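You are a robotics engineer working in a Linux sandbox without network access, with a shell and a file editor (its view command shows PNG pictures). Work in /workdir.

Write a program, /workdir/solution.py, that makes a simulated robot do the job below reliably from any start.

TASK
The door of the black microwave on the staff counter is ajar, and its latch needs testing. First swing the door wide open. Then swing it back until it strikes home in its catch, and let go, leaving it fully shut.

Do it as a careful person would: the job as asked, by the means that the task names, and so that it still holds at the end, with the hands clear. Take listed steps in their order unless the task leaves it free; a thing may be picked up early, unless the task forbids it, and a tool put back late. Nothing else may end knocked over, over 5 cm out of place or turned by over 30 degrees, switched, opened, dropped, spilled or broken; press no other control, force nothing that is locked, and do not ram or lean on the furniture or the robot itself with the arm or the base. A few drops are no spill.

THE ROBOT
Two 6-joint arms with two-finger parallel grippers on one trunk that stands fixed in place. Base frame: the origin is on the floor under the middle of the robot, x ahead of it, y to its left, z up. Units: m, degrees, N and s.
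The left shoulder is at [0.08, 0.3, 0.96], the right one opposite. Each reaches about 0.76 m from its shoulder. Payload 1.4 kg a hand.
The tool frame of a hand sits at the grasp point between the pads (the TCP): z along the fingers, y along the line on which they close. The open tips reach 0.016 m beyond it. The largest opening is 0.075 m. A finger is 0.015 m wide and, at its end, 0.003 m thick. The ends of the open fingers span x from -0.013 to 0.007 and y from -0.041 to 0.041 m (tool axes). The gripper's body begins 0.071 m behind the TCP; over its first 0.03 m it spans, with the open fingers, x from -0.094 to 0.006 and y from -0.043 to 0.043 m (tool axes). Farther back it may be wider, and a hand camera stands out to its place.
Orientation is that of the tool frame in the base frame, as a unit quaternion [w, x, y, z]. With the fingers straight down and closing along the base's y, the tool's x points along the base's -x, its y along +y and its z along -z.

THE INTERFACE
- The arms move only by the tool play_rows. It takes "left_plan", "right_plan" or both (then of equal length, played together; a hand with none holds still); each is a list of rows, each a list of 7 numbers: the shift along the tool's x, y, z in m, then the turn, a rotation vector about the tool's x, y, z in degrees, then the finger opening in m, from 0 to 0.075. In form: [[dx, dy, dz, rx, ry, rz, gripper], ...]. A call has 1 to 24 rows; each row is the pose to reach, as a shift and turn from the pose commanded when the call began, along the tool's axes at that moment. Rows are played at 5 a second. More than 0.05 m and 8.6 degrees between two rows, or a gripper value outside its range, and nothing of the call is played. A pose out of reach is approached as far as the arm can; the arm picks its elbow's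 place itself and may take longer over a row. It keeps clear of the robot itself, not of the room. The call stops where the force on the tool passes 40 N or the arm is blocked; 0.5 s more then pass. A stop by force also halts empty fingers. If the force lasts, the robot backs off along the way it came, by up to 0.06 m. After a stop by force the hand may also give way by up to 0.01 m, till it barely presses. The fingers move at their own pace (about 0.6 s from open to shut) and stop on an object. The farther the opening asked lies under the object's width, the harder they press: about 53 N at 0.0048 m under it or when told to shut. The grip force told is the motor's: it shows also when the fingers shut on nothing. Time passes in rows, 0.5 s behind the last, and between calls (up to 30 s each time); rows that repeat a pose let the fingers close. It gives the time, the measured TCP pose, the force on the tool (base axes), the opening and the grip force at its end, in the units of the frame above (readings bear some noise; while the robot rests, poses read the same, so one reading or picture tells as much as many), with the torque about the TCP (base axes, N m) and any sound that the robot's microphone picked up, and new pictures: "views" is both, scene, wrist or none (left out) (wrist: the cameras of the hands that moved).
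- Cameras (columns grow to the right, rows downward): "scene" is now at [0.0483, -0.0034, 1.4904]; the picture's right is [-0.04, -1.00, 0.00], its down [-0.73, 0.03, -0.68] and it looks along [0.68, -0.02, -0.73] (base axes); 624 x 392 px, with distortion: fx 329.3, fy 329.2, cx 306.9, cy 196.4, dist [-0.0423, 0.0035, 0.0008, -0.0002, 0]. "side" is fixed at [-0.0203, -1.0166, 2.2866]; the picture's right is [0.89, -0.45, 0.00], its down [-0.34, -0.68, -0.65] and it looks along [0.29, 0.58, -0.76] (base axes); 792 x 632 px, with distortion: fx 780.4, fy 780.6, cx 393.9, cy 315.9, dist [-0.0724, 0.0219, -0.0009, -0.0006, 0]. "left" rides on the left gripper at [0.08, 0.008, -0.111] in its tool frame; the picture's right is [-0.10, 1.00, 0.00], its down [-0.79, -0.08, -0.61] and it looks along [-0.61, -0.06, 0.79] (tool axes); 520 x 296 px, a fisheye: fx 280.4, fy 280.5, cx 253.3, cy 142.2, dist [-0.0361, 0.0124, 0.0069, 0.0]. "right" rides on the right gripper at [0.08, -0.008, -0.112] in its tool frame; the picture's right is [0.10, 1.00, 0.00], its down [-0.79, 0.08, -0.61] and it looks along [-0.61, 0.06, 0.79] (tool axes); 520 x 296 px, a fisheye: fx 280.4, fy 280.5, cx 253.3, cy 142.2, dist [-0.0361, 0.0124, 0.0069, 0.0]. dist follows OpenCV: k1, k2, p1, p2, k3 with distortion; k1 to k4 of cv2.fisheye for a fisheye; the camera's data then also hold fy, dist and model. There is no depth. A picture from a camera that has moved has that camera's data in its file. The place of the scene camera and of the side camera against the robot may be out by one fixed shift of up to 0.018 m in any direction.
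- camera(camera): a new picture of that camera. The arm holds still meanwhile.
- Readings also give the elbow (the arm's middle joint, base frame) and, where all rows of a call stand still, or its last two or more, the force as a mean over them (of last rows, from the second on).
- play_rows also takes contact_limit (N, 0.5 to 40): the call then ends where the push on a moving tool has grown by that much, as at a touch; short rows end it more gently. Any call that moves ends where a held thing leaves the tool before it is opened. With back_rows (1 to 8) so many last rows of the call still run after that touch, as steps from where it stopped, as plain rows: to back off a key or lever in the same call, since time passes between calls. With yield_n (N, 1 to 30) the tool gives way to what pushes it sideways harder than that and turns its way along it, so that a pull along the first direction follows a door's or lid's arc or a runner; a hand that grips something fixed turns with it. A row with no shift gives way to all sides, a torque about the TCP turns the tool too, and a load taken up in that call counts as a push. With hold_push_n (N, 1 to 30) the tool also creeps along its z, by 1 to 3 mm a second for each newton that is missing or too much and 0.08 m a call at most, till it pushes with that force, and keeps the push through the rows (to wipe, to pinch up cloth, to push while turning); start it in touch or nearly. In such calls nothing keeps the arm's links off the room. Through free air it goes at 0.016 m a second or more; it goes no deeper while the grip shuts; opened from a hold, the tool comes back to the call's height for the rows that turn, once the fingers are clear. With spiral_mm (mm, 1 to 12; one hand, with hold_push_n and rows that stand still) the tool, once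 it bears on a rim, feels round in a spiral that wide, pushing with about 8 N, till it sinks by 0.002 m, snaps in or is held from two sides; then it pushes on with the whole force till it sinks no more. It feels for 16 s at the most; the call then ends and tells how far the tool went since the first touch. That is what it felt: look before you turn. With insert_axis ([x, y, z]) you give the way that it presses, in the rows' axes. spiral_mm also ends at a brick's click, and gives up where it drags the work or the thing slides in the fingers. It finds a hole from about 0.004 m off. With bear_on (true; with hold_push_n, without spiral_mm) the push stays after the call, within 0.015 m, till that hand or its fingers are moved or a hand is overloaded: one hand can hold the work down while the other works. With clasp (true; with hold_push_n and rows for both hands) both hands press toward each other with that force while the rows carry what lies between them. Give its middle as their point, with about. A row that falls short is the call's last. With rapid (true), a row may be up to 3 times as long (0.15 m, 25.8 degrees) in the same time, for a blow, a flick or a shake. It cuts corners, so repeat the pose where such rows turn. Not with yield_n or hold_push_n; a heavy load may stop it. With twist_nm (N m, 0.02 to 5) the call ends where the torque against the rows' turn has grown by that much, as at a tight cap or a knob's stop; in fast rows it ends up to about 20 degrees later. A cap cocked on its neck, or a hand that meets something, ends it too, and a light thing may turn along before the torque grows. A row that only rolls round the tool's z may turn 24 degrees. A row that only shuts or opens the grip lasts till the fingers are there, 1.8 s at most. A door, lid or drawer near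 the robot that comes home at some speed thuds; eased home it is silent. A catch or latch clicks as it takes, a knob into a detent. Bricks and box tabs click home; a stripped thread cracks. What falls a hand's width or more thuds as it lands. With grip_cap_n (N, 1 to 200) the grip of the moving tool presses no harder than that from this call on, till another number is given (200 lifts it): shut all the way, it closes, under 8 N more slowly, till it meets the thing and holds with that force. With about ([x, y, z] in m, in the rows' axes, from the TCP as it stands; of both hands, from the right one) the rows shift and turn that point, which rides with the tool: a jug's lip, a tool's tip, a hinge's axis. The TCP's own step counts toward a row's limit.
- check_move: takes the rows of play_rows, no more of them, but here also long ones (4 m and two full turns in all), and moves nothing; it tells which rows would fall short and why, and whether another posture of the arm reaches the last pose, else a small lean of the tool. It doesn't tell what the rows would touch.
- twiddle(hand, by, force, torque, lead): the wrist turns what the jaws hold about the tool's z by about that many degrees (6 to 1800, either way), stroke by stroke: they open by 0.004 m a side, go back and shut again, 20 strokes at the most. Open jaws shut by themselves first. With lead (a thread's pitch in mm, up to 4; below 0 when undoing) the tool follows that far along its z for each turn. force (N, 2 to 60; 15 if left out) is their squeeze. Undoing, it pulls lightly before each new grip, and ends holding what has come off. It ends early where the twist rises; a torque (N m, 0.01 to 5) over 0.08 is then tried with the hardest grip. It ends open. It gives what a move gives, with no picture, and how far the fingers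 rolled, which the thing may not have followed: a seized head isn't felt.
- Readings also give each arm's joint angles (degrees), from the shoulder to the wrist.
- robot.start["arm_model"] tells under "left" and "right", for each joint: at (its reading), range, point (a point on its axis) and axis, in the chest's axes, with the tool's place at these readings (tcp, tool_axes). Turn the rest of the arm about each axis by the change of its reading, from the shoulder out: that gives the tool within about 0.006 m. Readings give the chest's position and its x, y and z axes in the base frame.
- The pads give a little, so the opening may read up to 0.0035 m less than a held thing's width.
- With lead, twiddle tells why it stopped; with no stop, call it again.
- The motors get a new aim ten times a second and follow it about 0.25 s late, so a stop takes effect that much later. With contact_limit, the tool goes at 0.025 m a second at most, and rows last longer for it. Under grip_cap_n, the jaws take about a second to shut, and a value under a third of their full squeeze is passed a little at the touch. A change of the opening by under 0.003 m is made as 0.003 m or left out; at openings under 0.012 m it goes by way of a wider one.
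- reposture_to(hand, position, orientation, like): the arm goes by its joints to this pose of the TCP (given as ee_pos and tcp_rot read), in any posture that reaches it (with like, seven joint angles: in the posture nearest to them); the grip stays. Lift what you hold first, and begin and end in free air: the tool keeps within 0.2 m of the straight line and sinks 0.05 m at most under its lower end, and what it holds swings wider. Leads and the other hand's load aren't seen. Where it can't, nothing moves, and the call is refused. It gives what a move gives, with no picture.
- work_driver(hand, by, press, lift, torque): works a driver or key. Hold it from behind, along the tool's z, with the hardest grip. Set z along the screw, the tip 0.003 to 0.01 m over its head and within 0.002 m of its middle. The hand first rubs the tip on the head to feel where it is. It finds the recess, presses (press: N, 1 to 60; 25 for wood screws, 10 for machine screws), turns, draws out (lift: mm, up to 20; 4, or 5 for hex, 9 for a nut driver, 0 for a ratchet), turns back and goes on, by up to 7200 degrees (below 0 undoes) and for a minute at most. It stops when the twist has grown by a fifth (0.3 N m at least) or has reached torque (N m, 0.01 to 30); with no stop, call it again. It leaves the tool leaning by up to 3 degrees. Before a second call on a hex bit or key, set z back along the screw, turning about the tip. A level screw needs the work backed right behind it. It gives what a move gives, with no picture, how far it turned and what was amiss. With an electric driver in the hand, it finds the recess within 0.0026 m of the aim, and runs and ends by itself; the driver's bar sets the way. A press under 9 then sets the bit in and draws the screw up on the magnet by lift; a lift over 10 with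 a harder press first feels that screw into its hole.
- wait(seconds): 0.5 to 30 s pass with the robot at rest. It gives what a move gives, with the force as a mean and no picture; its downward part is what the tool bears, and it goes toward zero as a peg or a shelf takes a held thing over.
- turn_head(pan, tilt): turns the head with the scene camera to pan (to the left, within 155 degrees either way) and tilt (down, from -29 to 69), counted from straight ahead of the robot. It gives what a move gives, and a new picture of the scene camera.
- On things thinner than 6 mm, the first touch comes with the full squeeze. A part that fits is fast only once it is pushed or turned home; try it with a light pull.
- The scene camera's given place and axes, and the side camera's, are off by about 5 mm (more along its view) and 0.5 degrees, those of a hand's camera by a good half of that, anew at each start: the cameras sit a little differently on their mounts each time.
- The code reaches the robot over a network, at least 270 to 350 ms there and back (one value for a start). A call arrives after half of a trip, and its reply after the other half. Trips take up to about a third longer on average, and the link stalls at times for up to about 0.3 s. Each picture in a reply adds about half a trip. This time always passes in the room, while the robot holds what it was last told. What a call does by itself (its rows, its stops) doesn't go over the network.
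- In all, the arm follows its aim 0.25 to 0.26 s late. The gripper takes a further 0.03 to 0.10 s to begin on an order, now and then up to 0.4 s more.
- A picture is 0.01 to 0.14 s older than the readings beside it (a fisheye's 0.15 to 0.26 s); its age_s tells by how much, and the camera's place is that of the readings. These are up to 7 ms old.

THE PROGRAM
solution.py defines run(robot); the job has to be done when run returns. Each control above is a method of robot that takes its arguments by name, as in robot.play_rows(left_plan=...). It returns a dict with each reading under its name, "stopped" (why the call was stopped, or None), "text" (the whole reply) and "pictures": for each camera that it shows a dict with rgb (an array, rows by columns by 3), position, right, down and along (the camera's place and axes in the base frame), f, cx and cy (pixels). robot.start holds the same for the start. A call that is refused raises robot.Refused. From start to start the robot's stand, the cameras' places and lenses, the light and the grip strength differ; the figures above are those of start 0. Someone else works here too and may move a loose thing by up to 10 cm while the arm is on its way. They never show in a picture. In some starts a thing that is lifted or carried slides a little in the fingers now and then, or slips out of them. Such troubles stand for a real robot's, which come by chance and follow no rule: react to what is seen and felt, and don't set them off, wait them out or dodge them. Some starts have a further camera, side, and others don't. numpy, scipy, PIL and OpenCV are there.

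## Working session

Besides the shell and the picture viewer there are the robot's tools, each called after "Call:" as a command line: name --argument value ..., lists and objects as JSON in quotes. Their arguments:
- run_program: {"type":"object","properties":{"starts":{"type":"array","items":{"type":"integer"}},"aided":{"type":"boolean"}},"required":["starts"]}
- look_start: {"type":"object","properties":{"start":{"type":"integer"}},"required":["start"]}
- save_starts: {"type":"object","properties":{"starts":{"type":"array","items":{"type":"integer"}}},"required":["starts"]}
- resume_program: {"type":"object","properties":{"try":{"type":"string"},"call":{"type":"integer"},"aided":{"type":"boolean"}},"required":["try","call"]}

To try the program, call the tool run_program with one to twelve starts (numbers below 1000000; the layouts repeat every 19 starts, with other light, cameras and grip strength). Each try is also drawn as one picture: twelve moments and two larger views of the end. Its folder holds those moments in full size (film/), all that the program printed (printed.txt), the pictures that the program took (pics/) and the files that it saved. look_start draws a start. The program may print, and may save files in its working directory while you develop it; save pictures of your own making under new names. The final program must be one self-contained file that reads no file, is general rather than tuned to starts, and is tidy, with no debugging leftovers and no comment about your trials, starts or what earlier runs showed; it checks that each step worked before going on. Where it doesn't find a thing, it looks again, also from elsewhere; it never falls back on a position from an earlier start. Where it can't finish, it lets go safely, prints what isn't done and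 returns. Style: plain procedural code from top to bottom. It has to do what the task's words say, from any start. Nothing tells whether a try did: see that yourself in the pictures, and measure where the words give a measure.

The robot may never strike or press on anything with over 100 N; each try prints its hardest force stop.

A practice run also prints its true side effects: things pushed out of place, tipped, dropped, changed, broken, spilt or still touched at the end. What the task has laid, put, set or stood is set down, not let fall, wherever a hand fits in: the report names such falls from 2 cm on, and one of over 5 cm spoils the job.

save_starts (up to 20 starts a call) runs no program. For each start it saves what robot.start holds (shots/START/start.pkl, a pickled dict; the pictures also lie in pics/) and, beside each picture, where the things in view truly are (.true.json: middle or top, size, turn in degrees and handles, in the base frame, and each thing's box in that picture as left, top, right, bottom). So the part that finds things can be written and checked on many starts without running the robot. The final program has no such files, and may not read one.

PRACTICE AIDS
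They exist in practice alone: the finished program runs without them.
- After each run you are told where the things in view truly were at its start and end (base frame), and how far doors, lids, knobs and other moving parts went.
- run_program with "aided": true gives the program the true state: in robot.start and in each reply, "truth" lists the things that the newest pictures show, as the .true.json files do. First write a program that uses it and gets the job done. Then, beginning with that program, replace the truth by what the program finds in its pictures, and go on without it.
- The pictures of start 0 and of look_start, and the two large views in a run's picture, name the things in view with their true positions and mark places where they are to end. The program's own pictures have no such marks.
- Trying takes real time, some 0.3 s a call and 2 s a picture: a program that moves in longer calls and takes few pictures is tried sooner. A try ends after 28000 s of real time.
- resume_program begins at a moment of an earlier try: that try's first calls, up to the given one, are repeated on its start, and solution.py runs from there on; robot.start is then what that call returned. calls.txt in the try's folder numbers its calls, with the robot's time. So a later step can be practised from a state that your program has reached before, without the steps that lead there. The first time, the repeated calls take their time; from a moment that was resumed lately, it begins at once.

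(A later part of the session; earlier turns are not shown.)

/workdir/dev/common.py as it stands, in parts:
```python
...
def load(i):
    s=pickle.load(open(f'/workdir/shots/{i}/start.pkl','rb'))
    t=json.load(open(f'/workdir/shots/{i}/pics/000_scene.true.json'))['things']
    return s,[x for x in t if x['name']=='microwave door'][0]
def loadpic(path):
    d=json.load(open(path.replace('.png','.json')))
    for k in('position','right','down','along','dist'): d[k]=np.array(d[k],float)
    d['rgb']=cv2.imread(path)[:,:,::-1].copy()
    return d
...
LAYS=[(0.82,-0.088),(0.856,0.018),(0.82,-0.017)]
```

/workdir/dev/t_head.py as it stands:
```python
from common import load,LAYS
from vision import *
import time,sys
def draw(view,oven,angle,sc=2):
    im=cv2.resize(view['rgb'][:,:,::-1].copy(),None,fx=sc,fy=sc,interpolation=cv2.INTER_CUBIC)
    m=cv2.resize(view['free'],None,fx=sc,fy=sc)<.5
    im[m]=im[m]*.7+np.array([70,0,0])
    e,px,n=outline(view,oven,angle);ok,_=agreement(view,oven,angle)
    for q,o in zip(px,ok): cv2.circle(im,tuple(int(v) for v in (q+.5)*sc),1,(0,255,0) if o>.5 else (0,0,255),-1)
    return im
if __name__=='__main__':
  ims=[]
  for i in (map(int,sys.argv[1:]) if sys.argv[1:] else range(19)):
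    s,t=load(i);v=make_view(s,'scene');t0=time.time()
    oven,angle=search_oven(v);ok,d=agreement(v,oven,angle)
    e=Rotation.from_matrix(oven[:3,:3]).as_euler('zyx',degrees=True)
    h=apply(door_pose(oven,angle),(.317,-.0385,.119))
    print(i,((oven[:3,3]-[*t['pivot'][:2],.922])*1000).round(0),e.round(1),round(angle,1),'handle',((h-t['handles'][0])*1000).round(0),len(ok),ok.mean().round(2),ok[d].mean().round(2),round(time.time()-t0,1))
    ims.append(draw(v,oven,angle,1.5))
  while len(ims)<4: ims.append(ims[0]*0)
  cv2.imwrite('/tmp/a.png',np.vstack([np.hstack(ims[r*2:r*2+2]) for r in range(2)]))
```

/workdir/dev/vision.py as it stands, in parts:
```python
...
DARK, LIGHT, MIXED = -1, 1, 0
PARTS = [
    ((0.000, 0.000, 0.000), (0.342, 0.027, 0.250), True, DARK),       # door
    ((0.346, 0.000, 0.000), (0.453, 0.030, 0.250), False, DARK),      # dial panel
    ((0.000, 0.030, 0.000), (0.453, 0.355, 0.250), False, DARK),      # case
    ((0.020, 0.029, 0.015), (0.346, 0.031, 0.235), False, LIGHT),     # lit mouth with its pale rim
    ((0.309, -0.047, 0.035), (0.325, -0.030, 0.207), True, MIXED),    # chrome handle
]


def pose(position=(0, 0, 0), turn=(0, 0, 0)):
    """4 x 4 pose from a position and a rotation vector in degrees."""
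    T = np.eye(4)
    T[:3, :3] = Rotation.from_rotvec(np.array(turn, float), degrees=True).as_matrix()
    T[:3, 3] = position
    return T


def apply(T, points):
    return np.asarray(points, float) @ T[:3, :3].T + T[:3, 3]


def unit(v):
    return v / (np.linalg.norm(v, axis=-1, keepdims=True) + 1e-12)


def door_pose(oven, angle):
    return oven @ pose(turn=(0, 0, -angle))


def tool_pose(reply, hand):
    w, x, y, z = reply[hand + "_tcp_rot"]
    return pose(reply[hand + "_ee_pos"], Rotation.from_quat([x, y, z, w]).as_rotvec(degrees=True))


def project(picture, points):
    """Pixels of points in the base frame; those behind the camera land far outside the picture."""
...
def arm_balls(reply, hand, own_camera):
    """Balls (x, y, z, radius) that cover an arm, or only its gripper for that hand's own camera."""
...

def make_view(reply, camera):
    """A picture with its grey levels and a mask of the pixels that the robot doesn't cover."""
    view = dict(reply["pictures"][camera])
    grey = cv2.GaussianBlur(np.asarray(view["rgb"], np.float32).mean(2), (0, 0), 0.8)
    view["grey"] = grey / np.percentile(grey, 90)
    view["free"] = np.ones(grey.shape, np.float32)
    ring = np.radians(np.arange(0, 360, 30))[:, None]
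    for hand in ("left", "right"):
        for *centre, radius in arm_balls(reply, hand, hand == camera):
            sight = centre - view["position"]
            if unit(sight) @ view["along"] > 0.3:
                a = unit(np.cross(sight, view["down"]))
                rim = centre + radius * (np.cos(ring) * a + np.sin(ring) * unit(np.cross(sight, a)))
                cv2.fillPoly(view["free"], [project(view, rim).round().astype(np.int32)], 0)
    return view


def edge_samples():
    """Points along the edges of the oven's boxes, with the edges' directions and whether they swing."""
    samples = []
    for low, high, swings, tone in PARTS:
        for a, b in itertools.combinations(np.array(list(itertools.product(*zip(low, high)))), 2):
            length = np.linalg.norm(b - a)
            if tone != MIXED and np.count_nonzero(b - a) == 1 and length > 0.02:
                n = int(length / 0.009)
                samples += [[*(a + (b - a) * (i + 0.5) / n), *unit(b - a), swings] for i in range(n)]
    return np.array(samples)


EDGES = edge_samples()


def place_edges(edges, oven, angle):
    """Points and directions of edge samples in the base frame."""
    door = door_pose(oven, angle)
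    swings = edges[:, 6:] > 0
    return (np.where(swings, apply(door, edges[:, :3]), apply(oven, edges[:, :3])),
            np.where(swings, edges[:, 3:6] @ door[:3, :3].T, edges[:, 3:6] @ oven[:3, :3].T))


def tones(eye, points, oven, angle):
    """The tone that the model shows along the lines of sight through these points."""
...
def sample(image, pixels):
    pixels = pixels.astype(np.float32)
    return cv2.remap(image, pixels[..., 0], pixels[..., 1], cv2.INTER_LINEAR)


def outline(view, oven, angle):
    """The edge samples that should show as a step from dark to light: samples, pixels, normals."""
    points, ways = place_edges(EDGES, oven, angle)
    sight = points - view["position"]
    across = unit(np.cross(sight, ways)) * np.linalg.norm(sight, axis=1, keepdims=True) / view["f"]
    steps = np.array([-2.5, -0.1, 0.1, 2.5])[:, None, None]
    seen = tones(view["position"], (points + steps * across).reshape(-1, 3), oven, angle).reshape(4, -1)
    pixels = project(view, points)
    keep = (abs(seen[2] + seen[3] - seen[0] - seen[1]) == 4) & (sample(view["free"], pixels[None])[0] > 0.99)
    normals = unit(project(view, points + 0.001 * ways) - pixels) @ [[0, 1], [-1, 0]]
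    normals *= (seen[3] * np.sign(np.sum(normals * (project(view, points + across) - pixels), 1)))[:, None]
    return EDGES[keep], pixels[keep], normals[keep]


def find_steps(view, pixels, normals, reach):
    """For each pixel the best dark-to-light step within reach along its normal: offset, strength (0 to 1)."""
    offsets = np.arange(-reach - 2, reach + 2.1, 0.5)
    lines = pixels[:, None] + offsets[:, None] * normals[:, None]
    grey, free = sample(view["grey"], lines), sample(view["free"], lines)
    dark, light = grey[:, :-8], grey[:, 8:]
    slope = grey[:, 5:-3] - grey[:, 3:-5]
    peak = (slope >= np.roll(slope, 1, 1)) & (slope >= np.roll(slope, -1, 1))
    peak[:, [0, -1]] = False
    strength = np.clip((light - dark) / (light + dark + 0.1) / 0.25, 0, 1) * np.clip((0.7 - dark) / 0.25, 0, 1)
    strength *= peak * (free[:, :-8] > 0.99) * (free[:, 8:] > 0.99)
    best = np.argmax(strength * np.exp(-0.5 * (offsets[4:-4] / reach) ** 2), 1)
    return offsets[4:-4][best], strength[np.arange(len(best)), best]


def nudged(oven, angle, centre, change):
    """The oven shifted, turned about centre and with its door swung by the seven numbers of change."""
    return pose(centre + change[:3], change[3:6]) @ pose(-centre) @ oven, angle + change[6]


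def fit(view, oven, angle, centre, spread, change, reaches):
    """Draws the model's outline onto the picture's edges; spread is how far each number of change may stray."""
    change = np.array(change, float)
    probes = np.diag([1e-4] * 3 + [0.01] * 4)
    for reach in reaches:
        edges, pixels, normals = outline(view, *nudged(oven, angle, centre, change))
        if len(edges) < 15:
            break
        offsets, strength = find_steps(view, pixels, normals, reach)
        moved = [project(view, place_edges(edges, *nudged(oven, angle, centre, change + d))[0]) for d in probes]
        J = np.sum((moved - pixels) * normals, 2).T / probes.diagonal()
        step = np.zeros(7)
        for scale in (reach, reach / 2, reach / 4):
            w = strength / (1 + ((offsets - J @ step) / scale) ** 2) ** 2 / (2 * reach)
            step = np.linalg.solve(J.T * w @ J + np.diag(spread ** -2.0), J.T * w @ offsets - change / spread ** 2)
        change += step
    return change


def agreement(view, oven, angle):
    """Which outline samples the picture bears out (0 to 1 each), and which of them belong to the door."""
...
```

View /tmp/a.png

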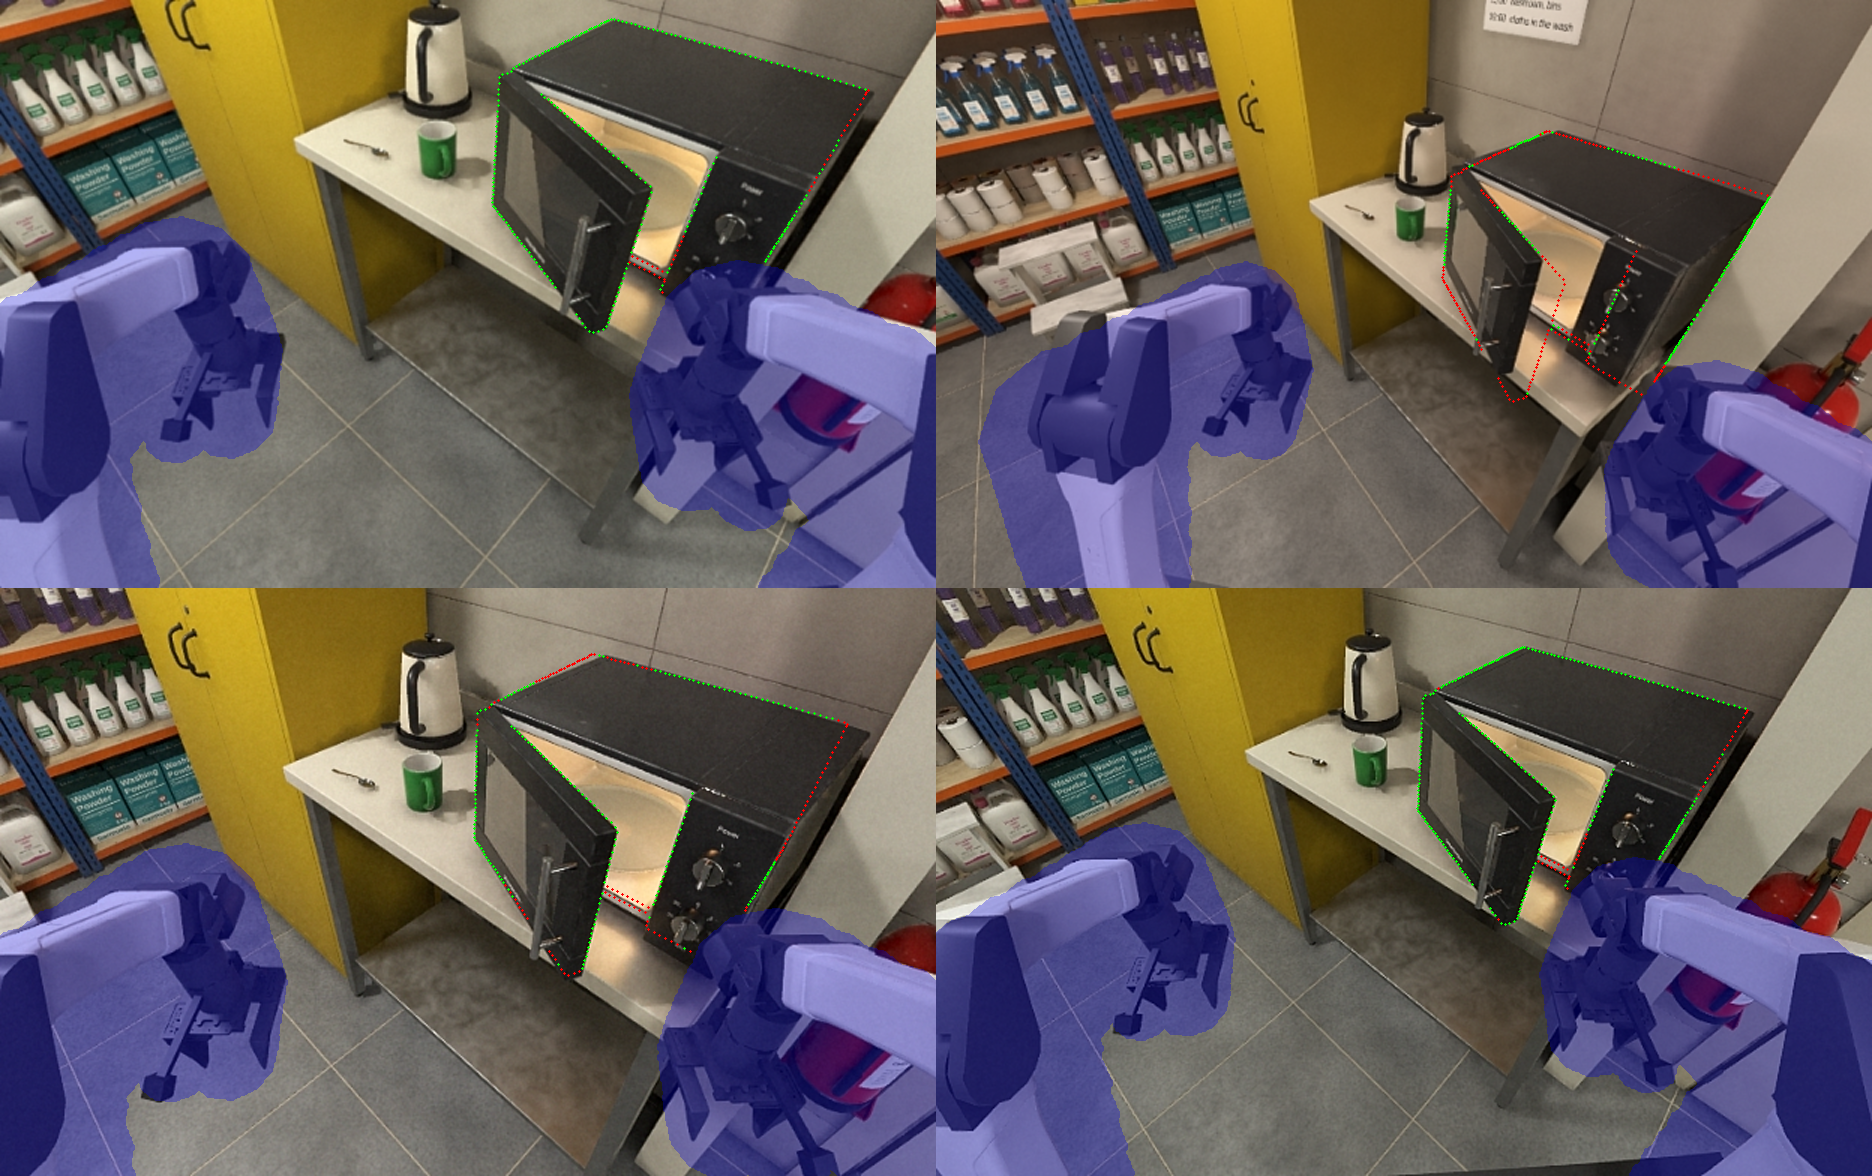

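```bash
cd /workdir/dev; cat > bundle.py <<'EOF'
from common import load,loadpic,LAYS
import vision as V
from vision import *
from t_head import draw
names='dx0 dx1 dy0 dy1 dz1 px0 px1 pz0 pz1 py0 cx0 cy0 cy1 cz0 cz1 mx0 mz0 mz1'.split()
d0=np.array([0,.342,0,.027,.25,.346,.453,0,.25,0,0,.03,.355,0,.25,.02,.02,.235])
def parts(d):
    g=dict(zip(names,d));globals().update(g)
    return [((dx0,dy0,0),(dx1,dy1,dz1),True,DARK),((px0,py0,pz0),(px1,cy0,pz1),False,DARK),((cx0,cy0,cz0),(px1,cy1,cz1),False,DARK),((mx0,cy0-.0005,mz0),(px0,cy0+.001,mz1),False,LIGHT),V.PARTS[4]]
def samples(P,counts=None):
    out=[];cs=[]
    for pi,(low,high,sw,tone) in enumerate(P[:4]):
        C=np.array(list(itertools.product(*zip(low,high))));B=np.array(list(itertools.product((0,1),repeat=3)))
        for i,j in itertools.combinations(range(8),2):
            if np.count_nonzero(B[i]-B[j])==1:
                a,b=C[i],C[j];n=counts[len(cs)] if counts else (int(np.linalg.norm(b-a)/.009) if np.linalg.norm(b-a)>.02 else 0)
                ID[len(cs)]=(pi,''.join('xyz'[k]+('*' if B[i][k]!=B[j][k] else str(B[i][k])) for k in range(3)))
                out+=[[*(a+(b-a)*(k+.5)/n),*unit(b-a),sw,len(out)+k,len(cs)] for k in range(n)];cs.append(n)
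    return np.array(out),cs
ID={}
def place_edges(edges,oven,angle):
    door=door_pose(oven,angle);s=edges[:,6:7]>0
    return np.where(s,apply(door,edges[:,:3]),apply(oven,edges[:,:3])),np.where(s,edges[:,3:6]@door[:3,:3].T,edges[:,3:6]@oven[:3,:3].T)
V.place_edges=place_edges
views=[]
for i in range(19):
    s,t=load(i)
    for c in('scene','side'):
        views.append([make_view(s,c),pose([*t['pivot'][:2],.922],(0,0,225)),np.zeros(7),c])
d=d0.copy();E,cnt=samples(parts(d))
SP=np.array([.008]*3+[.5]*3+[.01])
for it in range(8):
    V.PARTS=parts(d);V.EDGES=E=samples(V.PARTS,cnt)[0]
    Ed=[samples(parts(d+1e-4*e),cnt)[0] for e in np.eye(len(d))]
    H=np.diag(np.full(len(d),1/.01**2));g=(d0-d)/.01**2;stats={}
    for v in views:
        view,oven,ch,c=v;cen=view['position']
        if it==0:
            best=None
            for k in range(12):
                c0=np.r_[np.random.randn(3)*.007*(k>0),0,0,0,0]
                c1=fit(view,oven,25,cen,SP,c0,(8,6,4,3,2));sc=np.sum(agreement(view,*nudged(oven,25,cen,c1))[0]-.4)
                if best is None or sc>best[0]:best=(sc,c1)
            ch=best[1]
        v[2]=ch=fit(view,oven,25,cen,SP,ch,(3,2,2))
        o,a=nudged(oven,25,cen,ch);e,px,n=outline(view,o,a);reach=5 if it<3 else 3
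        off,st=find_steps(view,px,n,reach);idx=e[:,7].astype(int)
        pr=np.diag([1e-4]*3+[.01]*4)
        Jp=np.sum(([project(view,place_edges(e,*nudged(oven,25,cen,ch+q))[0]) for q in pr]-px)*n,2).T/pr.diagonal()
        Jd=np.sum(([project(view,place_edges(x[idx],o,a)[0]) for x in Ed]-px)*n,2).T/1e-4
        w=st/(1+(off/(reach/2))**2)**2/4
        A=Jp.T*w@Jp+np.diag(SP**-2.);B=Jp.T*w@Jd;bp=Jp.T*w@off-ch/SP**2
        H+=Jd.T*w@Jd-B.T@np.linalg.solve(A,B);g+=Jd.T*w@off-B.T@np.linalg.solve(A,bp)
        for k,x,y in zip(e[:,8].astype(int),off,st): stats.setdefault((k,c),[]).append((x,y))
    d=d+np.linalg.solve(H,g)
print(dict(zip(names,d.round(4).tolist())))
for (k,c),x in sorted(stats.items()):
    x=np.array(x)
    if len(x)>30: print(ID[k],c,len(x),'good',np.mean((abs(x[:,0])<=1)&(x[:,1]>.4)).round(2),'med',np.median(x[:,0]),'str',x[:,1].mean().round(2))
for c in('scene','side'):
    x=np.array([v[2] for v in views if v[3]==c]);print(c,x.mean(0).round(4),x.std(0).round(4))
ims=[cv2.resize(draw(views[k][0],*nudged(views[k][1],25,views[k][0]['position'],views[k][2]),sc=3)[y:y+750,x:x+950],(950,750)) for k,x,y in((32,880,0),(4,880,100),(7,300,200),(15,1400,1050))]
cv2.imwrite('/tmp/a.png',np.vstack([np.hstack(ims[:2]),np.hstack(ims[2:])]))
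EOF
python3 bundle.py
```

```text
{'dx0': 0.0013, 'dx1': 0.3426, 'dy0': 0.0006, 'dy1': 0.0265, 'dz1': 0.2496, 'px0': 0.3465, 'px1': 0.4537, 'pz0': -0.0004, 'pz1': 0.249, 'py0': 0.0004, 'cx0': 0.0007, 'cy0': 0.0343, 'cy1': 0.3545, 'cz0': -0.0066, 'cz1': 0.2507, 'mx0': 0.0203, 'mz0': 0.0042, 'mz1': 0.2376}
(0, 'x0y0z*') scene 513 good 0.85 med 0.0 str 0.79
(0, 'x0y0z*') side 110 good 0.94 med 0.0 str 0.99
(0, 'x*y0z0') scene 569 good 0.9 med 0.0 str 0.84
(0, 'x*y0z0') side 144 good 0.97 med 0.0 str 0.91
(0, 'x0y*z1') scene 57 good 0.88 med 0.0 str 0.74
(0, 'x0y*z1') side 48 good 0.88 med 0.0 str 0.89
(0, 'x*y0z1') side 565 good 0.81 med 0.0 str 0.93
(0, 'x0y1z*') side 311 good 0.53 med 0.0 str 0.68
(0, 'x*y1z0') side 457 good 0.67 med -0.5 str 0.72
(0, 'x*y1z1') scene 607 good 1.0 med 0.0 str 1.0
(0, 'x*y1z1') side 250 good 0.88 med 0.0 str 0.95
(0, 'x1y0z*') side 370 good 0.83 med 0.0 str 0.93
(0, 'x1y*z0') scene 57 good 0.81 med -0.5 str 0.83
(0, 'x1y*z0') side 57 good 0.56 med 0.0 str 0.86
(0, 'x1y1z*') scene 491 good 1.0 med 0.0 str 1.0
(0, 'x1y1z*') side 212 good 0.91 med 0.0 str 0.94
(1, 'x0y0z*') scene 494 good 0.91 med 0.0 str 0.97
(1, 'x0y0z*') side 389 good 0.21 med -2.5 str 0.26
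(1, 'x*y0z0') scene 141 good 0.92 med 0.0 str 0.98
(1, 'x*y0z0') side 164 good 0.27 med 0.0 str 0.35
(1, 'x0y*z1') side 47 good 0.3 med 0.5 str 0.59
(1, 'x0y1z*') side 57 good 0.61 med -0.5 str 0.55
(1, 'x1y0z*') side 113 good 0.96 med 0.0 str 0.96
(2, 'x0y0z*') side 285 good 0.11 med -2.5 str 0.24
(2, 'x*y0z0') scene 156 good 0.3 med 0.0 str 0.31
(2, 'x0y*z1') scene 637 good 0.9 med 0.0 str 0.9
(2, 'x0y*z1') side 210 good 0.85 med 0.0 str 0.9
(2, 'x*y0z1') side 33 good 0.97 med 0.0 str 0.98
(2, 'x*y1z1') scene 894 good 0.98 med 0.0 str 0.98
(2, 'x*y1z1') side 50 good 0.0 med -3.0 str 0.0
(2, 'x1y*z0') scene 382 good 0.13 med -3.0 str 0.24
(2, 'x1y*z0') side 169 good 0.27 med -2.5 str 0.3
(2, 'x1y*z1') side 48 good 0.38 med -1.0 str 0.48
(2, 'x1y1z*') scene 513 good 0.49 med -1.0 str 0.58
(3, 'x0y0z*') side 276 good 0.63 med 0.0 str 0.61
(3, 'x*y0z0') scene 155 good 0.97 med 0.0 str 1.0
(3, 'x*y0z1') scene 373 good 1.0 med 0.0 str 1.0
(3, 'x1y0z*') side 69 good 0.7 med -0.5 str 0.57
scene [-0.0013  0.0011 -0.0007  0.0664  0.0443  0.0776  0.    ] [6.200e-03 5.400e-03 3.600e-03 2.423e-01 1.943e-01 2.733e-01 1.000e-04]
side [ 0.0013 -0.001  -0.0006  0.1888  0.0334  0.0214 -0.    ] [4.100e-03 5.300e-03 2.500e-03 2.797e-01 1.548e-01 1.276e-01 1.000e-04]
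```

View /tmp/a.png

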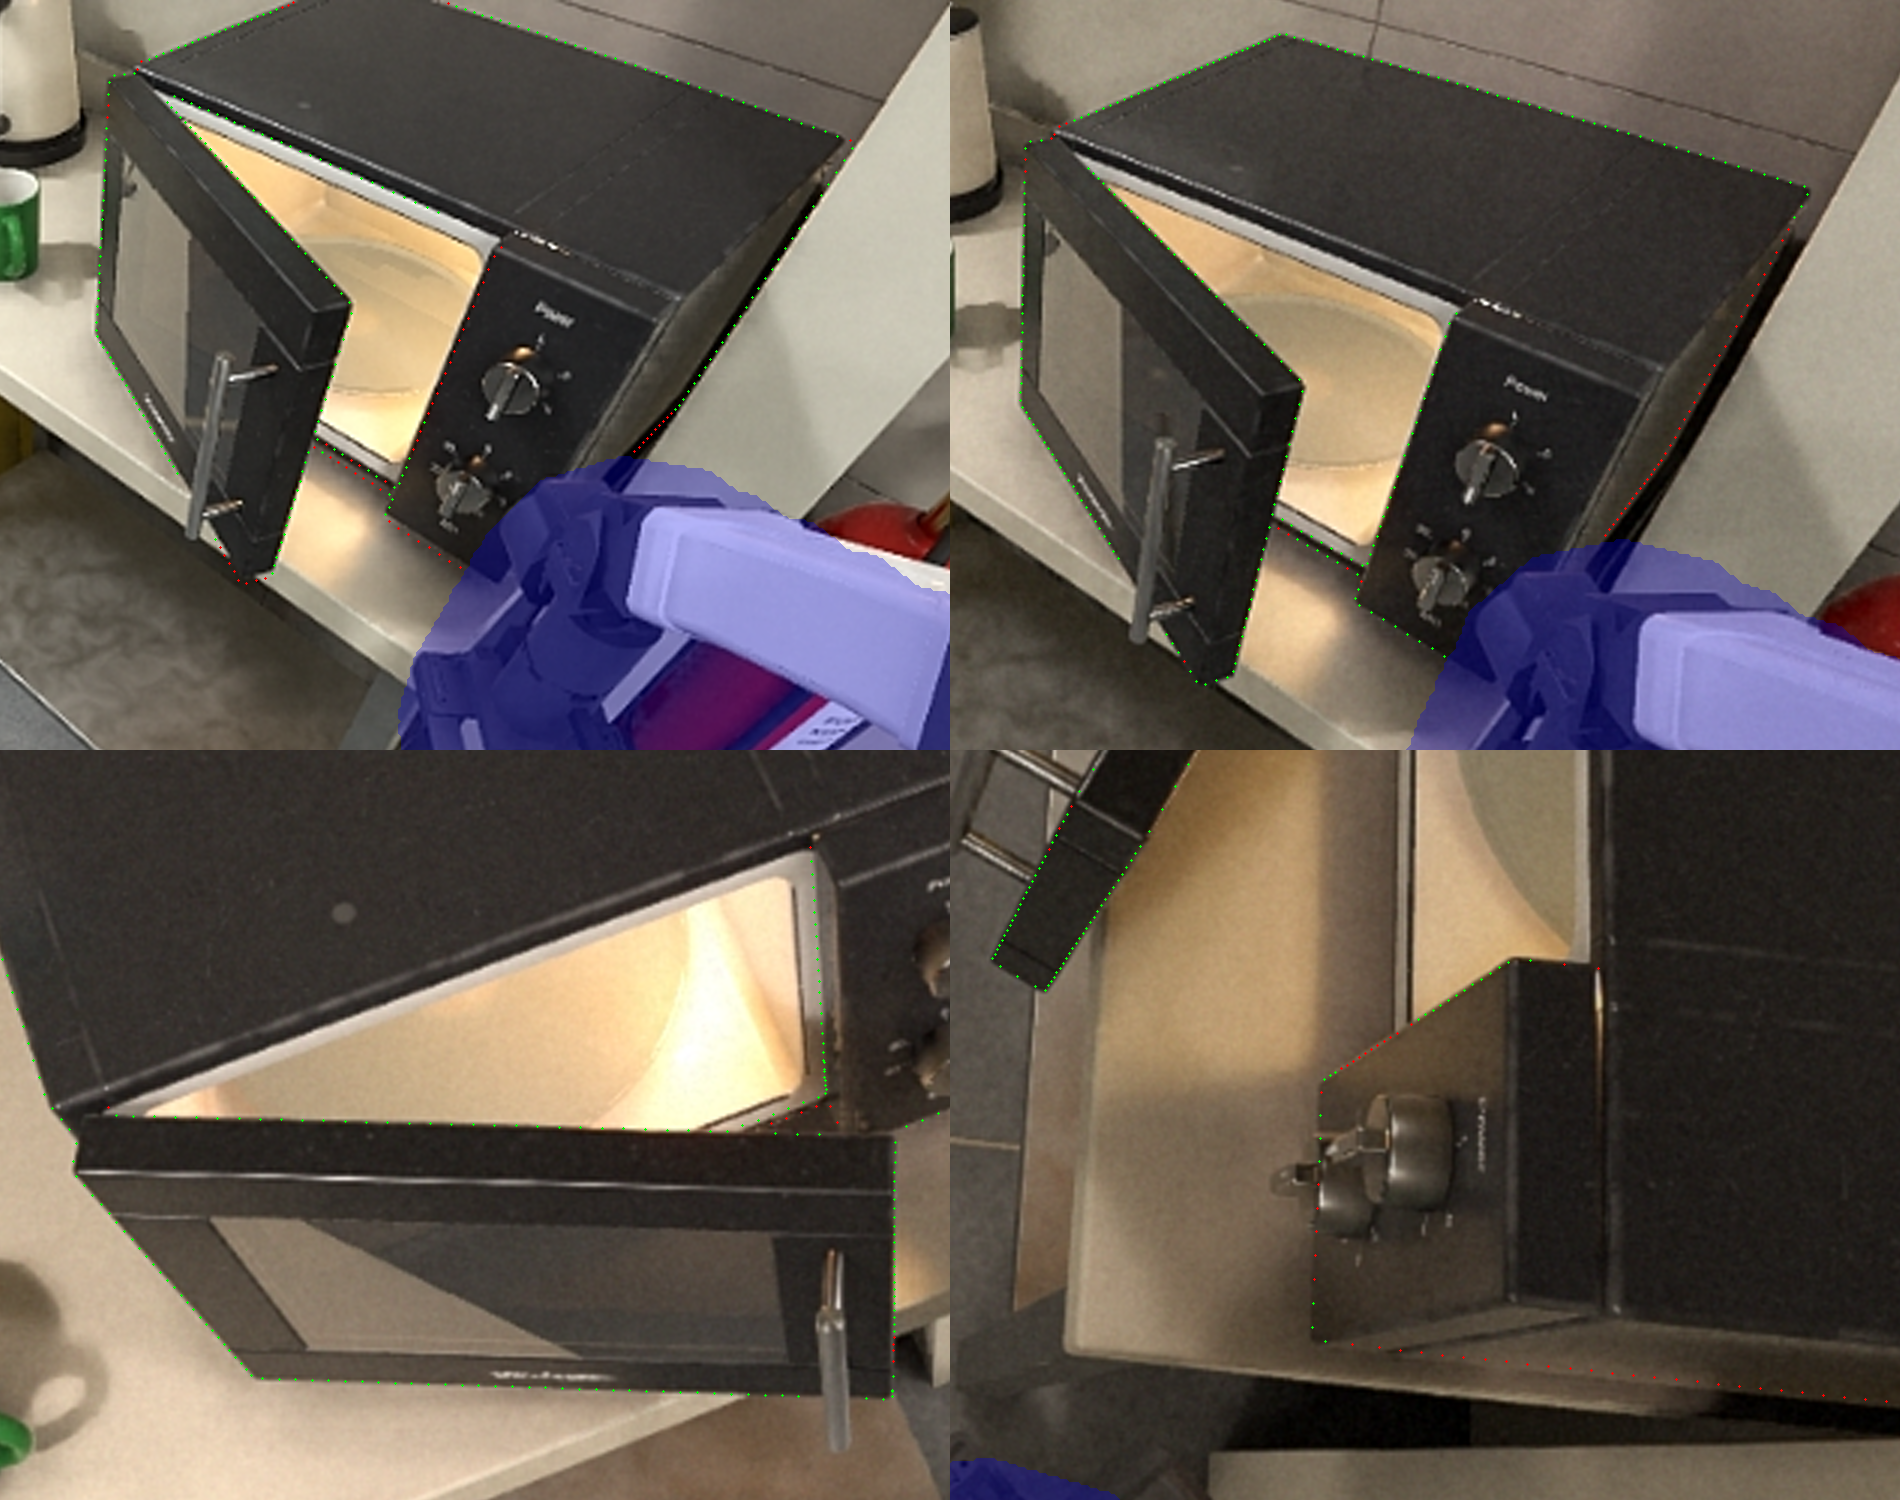

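```bash
cd /workdir/dev; python3 - <<'EOF'
s=open('vision.py').read()
s=s[:s.index('PARTS = [')]+'''PARTS = [
    ((0.0010, 0.0005, 0.000), (0.3425, 0.0265, 0.2495), True, DARK),      # door
    ((0.3465, 0.0005, 0.000), (0.4535, 0.0340, 0.2495), False, DARK),     # dial panel
    ((0.0200, 0.0335, 0.004), (0.3465, 0.0350, 0.2375), False, LIGHT),    # lit mouth with its pale rim
    ((0.0010, 0.0340, -0.008), (0.4535, 0.3545, 0.2505), False, DARK),    # case
    ((0.3090, -0.0470, 0.035), (0.3250, -0.0300, 0.2070), True, MIXED),   # chrome handle
]
'''+s[s.index('\n\ndef pose('):]
a=s.index('def make_view');b=s.index('def place_edges')
s=s[:a]+'''def make_view(reply, camera):
    """A picture with its grey levels, the pixels that the robot doesn't cover and its edges by direction."""
    view = dict(reply["pictures"][camera])
    grey = cv2.GaussianBlur(np.asarray(view["rgb"], np.float32).mean(2), (0, 0), 0.8)
    grey /= np.percentile(grey, 90)
    free = np.ones(grey.shape, np.float32)
    ring = np.radians(np.arange(0, 360, 30))[:, None]
    for hand in ("left", "right"):
        for *centre, radius in arm_balls(reply, hand, hand == camera):
            sight = centre - view["position"]
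            if unit(sight) @ view["along"] > 0.3:
                a = unit(np.cross(sight, view["down"]))
                rim = centre + radius * (np.cos(ring) * a + np.sin(ring) * unit(np.cross(sight, a)))
                cv2.fillPoly(free, [project(view, rim).round().astype(np.int32)], 0)
    gy, gx = np.gradient(cv2.GaussianBlur(np.log(grey + 0.05), (0, 0), 1))
    strength = np.clip(np.hypot(gx, gy) / 0.08 - 0.25, 0, 1) * free * (cv2.erode(grey, np.ones((5, 5))) < 0.55)
    layers = [strength * (np.cos(np.arctan2(gy, gx) - way) > 0.95) for way in np.arange(16) * np.pi / 8]
    layers = [cv2.GaussianBlur(cv2.dilate(cv2.blur(e, (3, 3)), np.ones((7, 7))), (0, 0), 2) for e in layers]
    layers = np.array(layers)
    view.update(grey=grey, free=free, layers=np.pad((layers - layers.mean(0)) * free, ((0, 0), (1, 1), (1, 1))))
    return view


def edge_samples():
    """Points along the edges of the oven's boxes, with the edges' directions and whether they swing."""
    samples = []
    for part in PARTS[:4]:
        low, high, swings, _ = part
        for a, b in itertools.combinations(np.array(list(itertools.product(*zip(low, high)))), 2):
            in_shadow = part is PARTS[3] and min(a[2], b[2]) < high[2]
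            if np.count_nonzero(b - a) == 1 and not in_shadow:
                n = int(np.linalg.norm(b - a) / 0.008)
                samples += [[*(a + (b - a) * (i + 0.5) / n), *unit(b - a), swings] for i in range(n)]
    return np.array(samples)


EDGES = edge_samples()


'''+s[b:]
a=s.index('def outline');b=s.index('def find_steps')
s=s[:a]+'''def outline(view, oven, angle, whole=False):
    """The edge samples that should show as a step from dark to light, with their pixels and normals."""
    points, ways = place_edges(EDGES, oven, angle)
    sight = points - view["position"]
    across = unit(np.cross(sight, ways)) * np.linalg.norm(sight, axis=1, keepdims=True) / view["f"]
    steps = np.array([-2, -0.1, 0.1, 2])[:, None, None]
    seen = tones(view["position"], (points + steps * across).reshape(-1, 3), oven, angle).reshape(4, -1)
    pixels = project(view, points)
    keep = (abs(seen[2] + seen[3] - seen[0] - seen[1]) == 4) & (whole | (sample(view["free"], pixels[None])[0] > 0.99))
    normals = unit(project(view, points + 0.001 * ways) - pixels) @ [[0, 1], [-1, 0]]
    normals *= (seen[3] * np.sign(np.sum(normals * (project(view, points + across) - pixels), 1)))[:, None]
    return EDGES[keep], pixels[keep], normals[keep]


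'''+s[b:]
s=s[:s.index('def fit(')]+'''def solve(view, guess, change, edges, normals, offsets, weights, reach):
    """The change to a guess that best moves edge samples by these offsets along their normals."""
    probes = np.diag([1e-4] * 3 + [0.01] * 4)
    pixels = [project(view, place_edges(edges, *nudged(guess, change + d))[0]) for d in (0, *probes)]
    J = np.sum((pixels[1:] - pixels[0]) * normals, 2).T / probes.diagonal()
    prior = np.array(guess["spread"]) ** -2.0
    step = np.zeros(7)
    for scale in (reach, reach / 2, reach / 4):
        w = weights / (1 + ((offsets - J @ step) / scale) ** 2) ** 2 / (2 * reach)
        step = np.linalg.solve(J.T * w @ J + np.diag(prior), J.T * w @ offsets - prior * change)
    return change + step


def slide(view, guess):
    """Slides a guess's outline over the picture to where it lies best on edges: (score, change)."""
    edges, pixels, normals = outline(view, guess["oven"], guess["angle"], whole=True)
    shifts = np.mgrid[-60:61:4, -60:61:4].reshape(2, -1).T
    cols, rows = np.clip(pixels.round().astype(int) + shifts[:, None] + 1, 0, np.add(view["grey"].shape[::-1], 1)).T
    ways = np.round(np.arctan2(normals[:, 1], normals[:, 0]) * 8 / np.pi).astype(int) % 16
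    scores = view["layers"][ways[:, None], rows, cols].sum(0)
    return scores.max(), solve(view, guess, np.zeros(7), edges, normals, normals @ shifts[scores.argmax()], 1.0, 100)


def settle(view, guess, change, reaches):
    """Draws the outline onto the picture's edges, looking less far each time: (score, change)."""
    for reach in reaches:
        edges, pixels, normals = outline(view, *nudged(guess, change))
        if len(edges):
            change = solve(view, guess, change, edges, normals, *find_steps(view, pixels, normals, reach), reach)
    return np.sum(agreement(view, *nudged(guess, change))[0] - 0.3), change


def agreement(view, oven, angle):
    """How well the picture bears out each outline sample (0 to 1), and which of them belong to the door."""
    edges, pixels, normals = outline(view, oven, angle)
    if not len(edges):
        return np.zeros(1), np.ones(1, bool)
    offsets, strength = find_steps(view, pixels, normals, 2)
    return np.minimum(2 * strength, 1) * (abs(offsets) <= 1), edges[:, 6] > 0


def best_fit(view, guesses):
    """The oven's pose and the door's angle that fit the picture best, starting from these guesses."""
    tries = [(*slide(view, guess), guess) for guess in guesses]
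    for kept, reaches in ((16, (12, 12, 10, 8, 6, 4, 3)), (4, (6, 4, 4, 3, 2, 2))):
        tries = sorted(tries, key=lambda t: -t[0])[:kept]
        tries = [(*settle(view, guess, change, reaches), guess) for _, change, guess in tries]
    _, change, guess = max(tries, key=lambda t: t[0])
    return nudged(guess, change)


def search_oven(view):
    """Fits the oven to the broadest dark patches of a head picture."""
    dark = cv2.medianBlur(np.uint8((view["grey"] < 0.42) & (view["free"] > 0)), 5)
    breadth = cv2.distanceTransform(np.pad(dark, 1), cv2.DIST_L2, 3)[1:-1, 1:-1]
    guesses = []
    for _ in range(4):
        row, col = np.unravel_index(breadth.argmax(), breadth.shape)
        cv2.circle(breadth, (int(col), int(row)), 60, 0, -1)
        sight = unit(view["along"] + (view["right"] * (col - view["cx"]) + view["down"] * (row - view["cy"])) / view["f"])
        bearing = np.degrees(np.arctan2(sight[1], sight[0]))
        for distance, slant, angle in itertools.product((0.7, 0.8, 0.9, 1.03), range(-48, 49, 12), (12, 28, 45)):
            centre = view["position"] + distance * sight
            oven = pose(centre, (0, 0, bearing - 90 + slant)) @ pose((-0.23, -0.17, -0.25))
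            guesses.append(dict(oven=oven, angle=angle, centre=centre, spread=(0.3, 0.3, 0.3, 0.5, 0.5, 20, 20)))
    return best_fit(view, guesses)
'''
a=s.index('def nudged');b=s.index('def solve')
s=s[:a]+'''def nudged(guess, change):
    """A guess's oven shifted, turned about its centre and with its door swung by the seven numbers of change."""
    centre = guess["centre"]
    return pose(centre + change[:3], change[3:6]) @ pose(-centre) @ guess["oven"], guess["angle"] + change[6]


'''+s[b:]
open('vision.py','w').write(s)
EOF
python3 t_head.py
```

```text
0 [-6. -1. -2.] [-1.342e+02  1.000e-01  1.000e-01] 25.1 handle [-5. -5. -2.] 303 0.97 0.99 6.1
1 [ 7. 13. -8.] [-134.2   -0.    -0.2] 25.1 handle [ 8.  9. -8.] 327 0.97 0.95 5.6
2 [-10.  -3.   2.] [-1.346e+02  1.000e-01 -1.000e-01] 24.8 handle [-9. -5.  3.] 283 0.97 0.96 5.7
3 [-16.   0.   7.] [-1.353e+02 -2.000e-01  1.000e-01] 25.0 handle [-17.   2.   6.] 311 0.96 0.99 5.1
4 [ 4. -7. -6.] [-1.352e+02  1.000e-01  2.000e-01] 25.0 handle [ 4. -7. -5.] 261 0.94 0.95 5.2
5 [10.  5. -1.] [-134.9   -0.2    0. ] 25.0 handle [ 9.  5. -2.] 288 0.95 0.96 5.7
6 [-7. -8.  3.] [-134.8   -0.3   -0.4] 25.2 handle [-7. -8.  2.] 301 0.97 0.96 5.6
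7 [0. 8. 7.] [-1.346e+02 -1.000e-01  3.000e-01] 25.0 handle [1. 4. 6.] 297 0.96 0.92 5.7
8 [-2.  6.  3.] [-1.352e+02 -1.000e-01 -3.000e-01] 25.0 handle [-2.  8.  3.] 310 0.95 0.91 5.8
9 [ 8. -1.  5.] [-134.9   -0.2    0.5] 24.9 handle [ 8. -3.  4.] 292 0.95 0.97 5.6
10 [-0. -1. -4.] [-135.4   -0.    -0.2] 25.0 handle [-1.  2. -3.] 297 0.95 0.94 5.7
11 [-6.  8. -8.] [-135.2    0.2    0.3] 24.9 handle [-6.  9. -8.] 285 0.97 0.95 5.8
12 [13.  1.  0.] [-1.348e+02 -1.000e-01  4.000e-01] 25.0 handle [13.  0. -1.] 305 0.96 0.93 5.8
13 [-12.   3. -11.] [-135.2    0.3    0.4] 24.9 handle [-11.   4. -10.] 295 0.97 0.96 6.1
14 [-8. 14.  6.] [-134.9   -0.     0.2] 24.9 handle [-8. 14.  5.] 283 0.93 0.93 5.9
15 [-2.  6. -8.] [-135.2    0.    -0. ] 25.0 handle [-2.  8. -8.] 320 0.97 0.95 6.0
16 [ 3. -2. -5.] [-134.6    0.2   -0.2] 25.0 handle [ 4. -4. -4.] 297 0.95 0.96 5.9
17 [ 3.  6. -6.] [-1.349e+02  1.000e-01  2.000e-01] 25.0 handle [ 3.  6. -5.] 312 0.96 0.94 6.1
18 [-3.  8. -0.] [-1.35e+02  0.00e+00 -1.00e-01] 25.1 handle [-3.  9.  0.] 320 0.97 0.95 5.8
```

```bash
cd /workdir/dev; cat > t_wrist0.py <<'EOF'
from common import load,loadpic,LAYS
from vision import *
from t_head import draw
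s,t=load(2)
def campose(p):
    T=np.eye(4);T[:3,:3]=np.stack([p['right'],p['down'],p['along']],1);T[:3,3]=p['position'];return T
M=np.linalg.inv(campose(s['pictures']['left']))@tool_pose(s,'left')
ims=[]
for k,gap in ((2,.075),(3,.075),(4,.06),(5,.05)):
    p=loadpic(f'../runs/002_start2/pics/{k:03d}_left.png');T=campose(p)@M
    r=dict(s);r['pictures']={'left':p};r['left_ee_pos']=T[:3,3];r['left_tcp_rot']=Rotation.from_matrix(T[:3,:3]).as_quat(scalar_first=True);r['left_finger_gap']=gap
    v=make_view(r,'left');oven=pose([*t['pivot'][:2],.922],(0,0,225));T=tool_pose(r,'left')
    gs=[dict(oven=pose(T[:3,3],T[:3,2]*a)@pose(-T[:3,3]+T[:3,2]*d)@oven,angle=25,centre=T[:3,3],spread=(.015,.015,.015,4,4,4,.3)) for a in(-4,0,4) for d in(-.015,0,.015)]
    seen,ang=best_fit(v,gs);ok,d=agreement(v,seen,ang)
    true=oven@np.linalg.inv(seen)@T
    print(k,'dp',((true[:3,3]-T[:3,3])*1000).round(1),'tool',((true[:3,3]-T[:3,3])@T[:3,:3]*1000).round(1),'rot(tool)',Rotation.from_matrix(T[:3,:3].T@true[:3,:3]).as_rotvec(degrees=True).round(1),round(ang,2),len(ok),ok.mean().round(2),'bar in tool',(apply(np.linalg.inv(T)@door_pose(seen,ang),(.317,-.0385,.113))*1000).round(1))
    im=draw(v,seen,ang,1.8)
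    for q in project(v,apply(door_pose(seen,ang),np.linspace((.317,-.0385,.04),(.317,-.0385,.203),20))): cv2.circle(im,tuple(int(x) for x in (q+.5)*1.8),2,(255,0,255),-1)
    ims.append(im)
cv2.imwrite('/tmp/a.png',np.vstack([np.hstack(ims[r*2:r*2+2]) for r in range(2)]))
EOF
python3 t_wrist0.py
```

```text
2 dp [-18.5  -3.   25.4] tool [-22.7 -13.3 -17.5] rot(tool) [-0.5 -4.2  0.1] 25.02 172 0.98 bar in tool [ 36.4  13.6 173. ]
3 dp [-20.8  -1.1  23.8] tool [-23.7 -12.8 -16.7] rot(tool) [-0.5 -4.6  0.2] 25.03 159 0.94 bar in tool [ 31.   11.4 116.3]
4 dp [-21.2  -1.1  23.3] tool [-23.3 -13.1 -16.7] rot(tool) [-0.5 -4.6  0.1] 25.02 144 0.9 bar in tool [30.5 13.7 67.2]
5 dp [-21.4  -0.9  22. ] tool [-22.1 -13.  -16.9] rot(tool) [-0.4 -4.8  0.1] 24.98 132 0.78 bar in tool [26.8 13.1 17.1]
```

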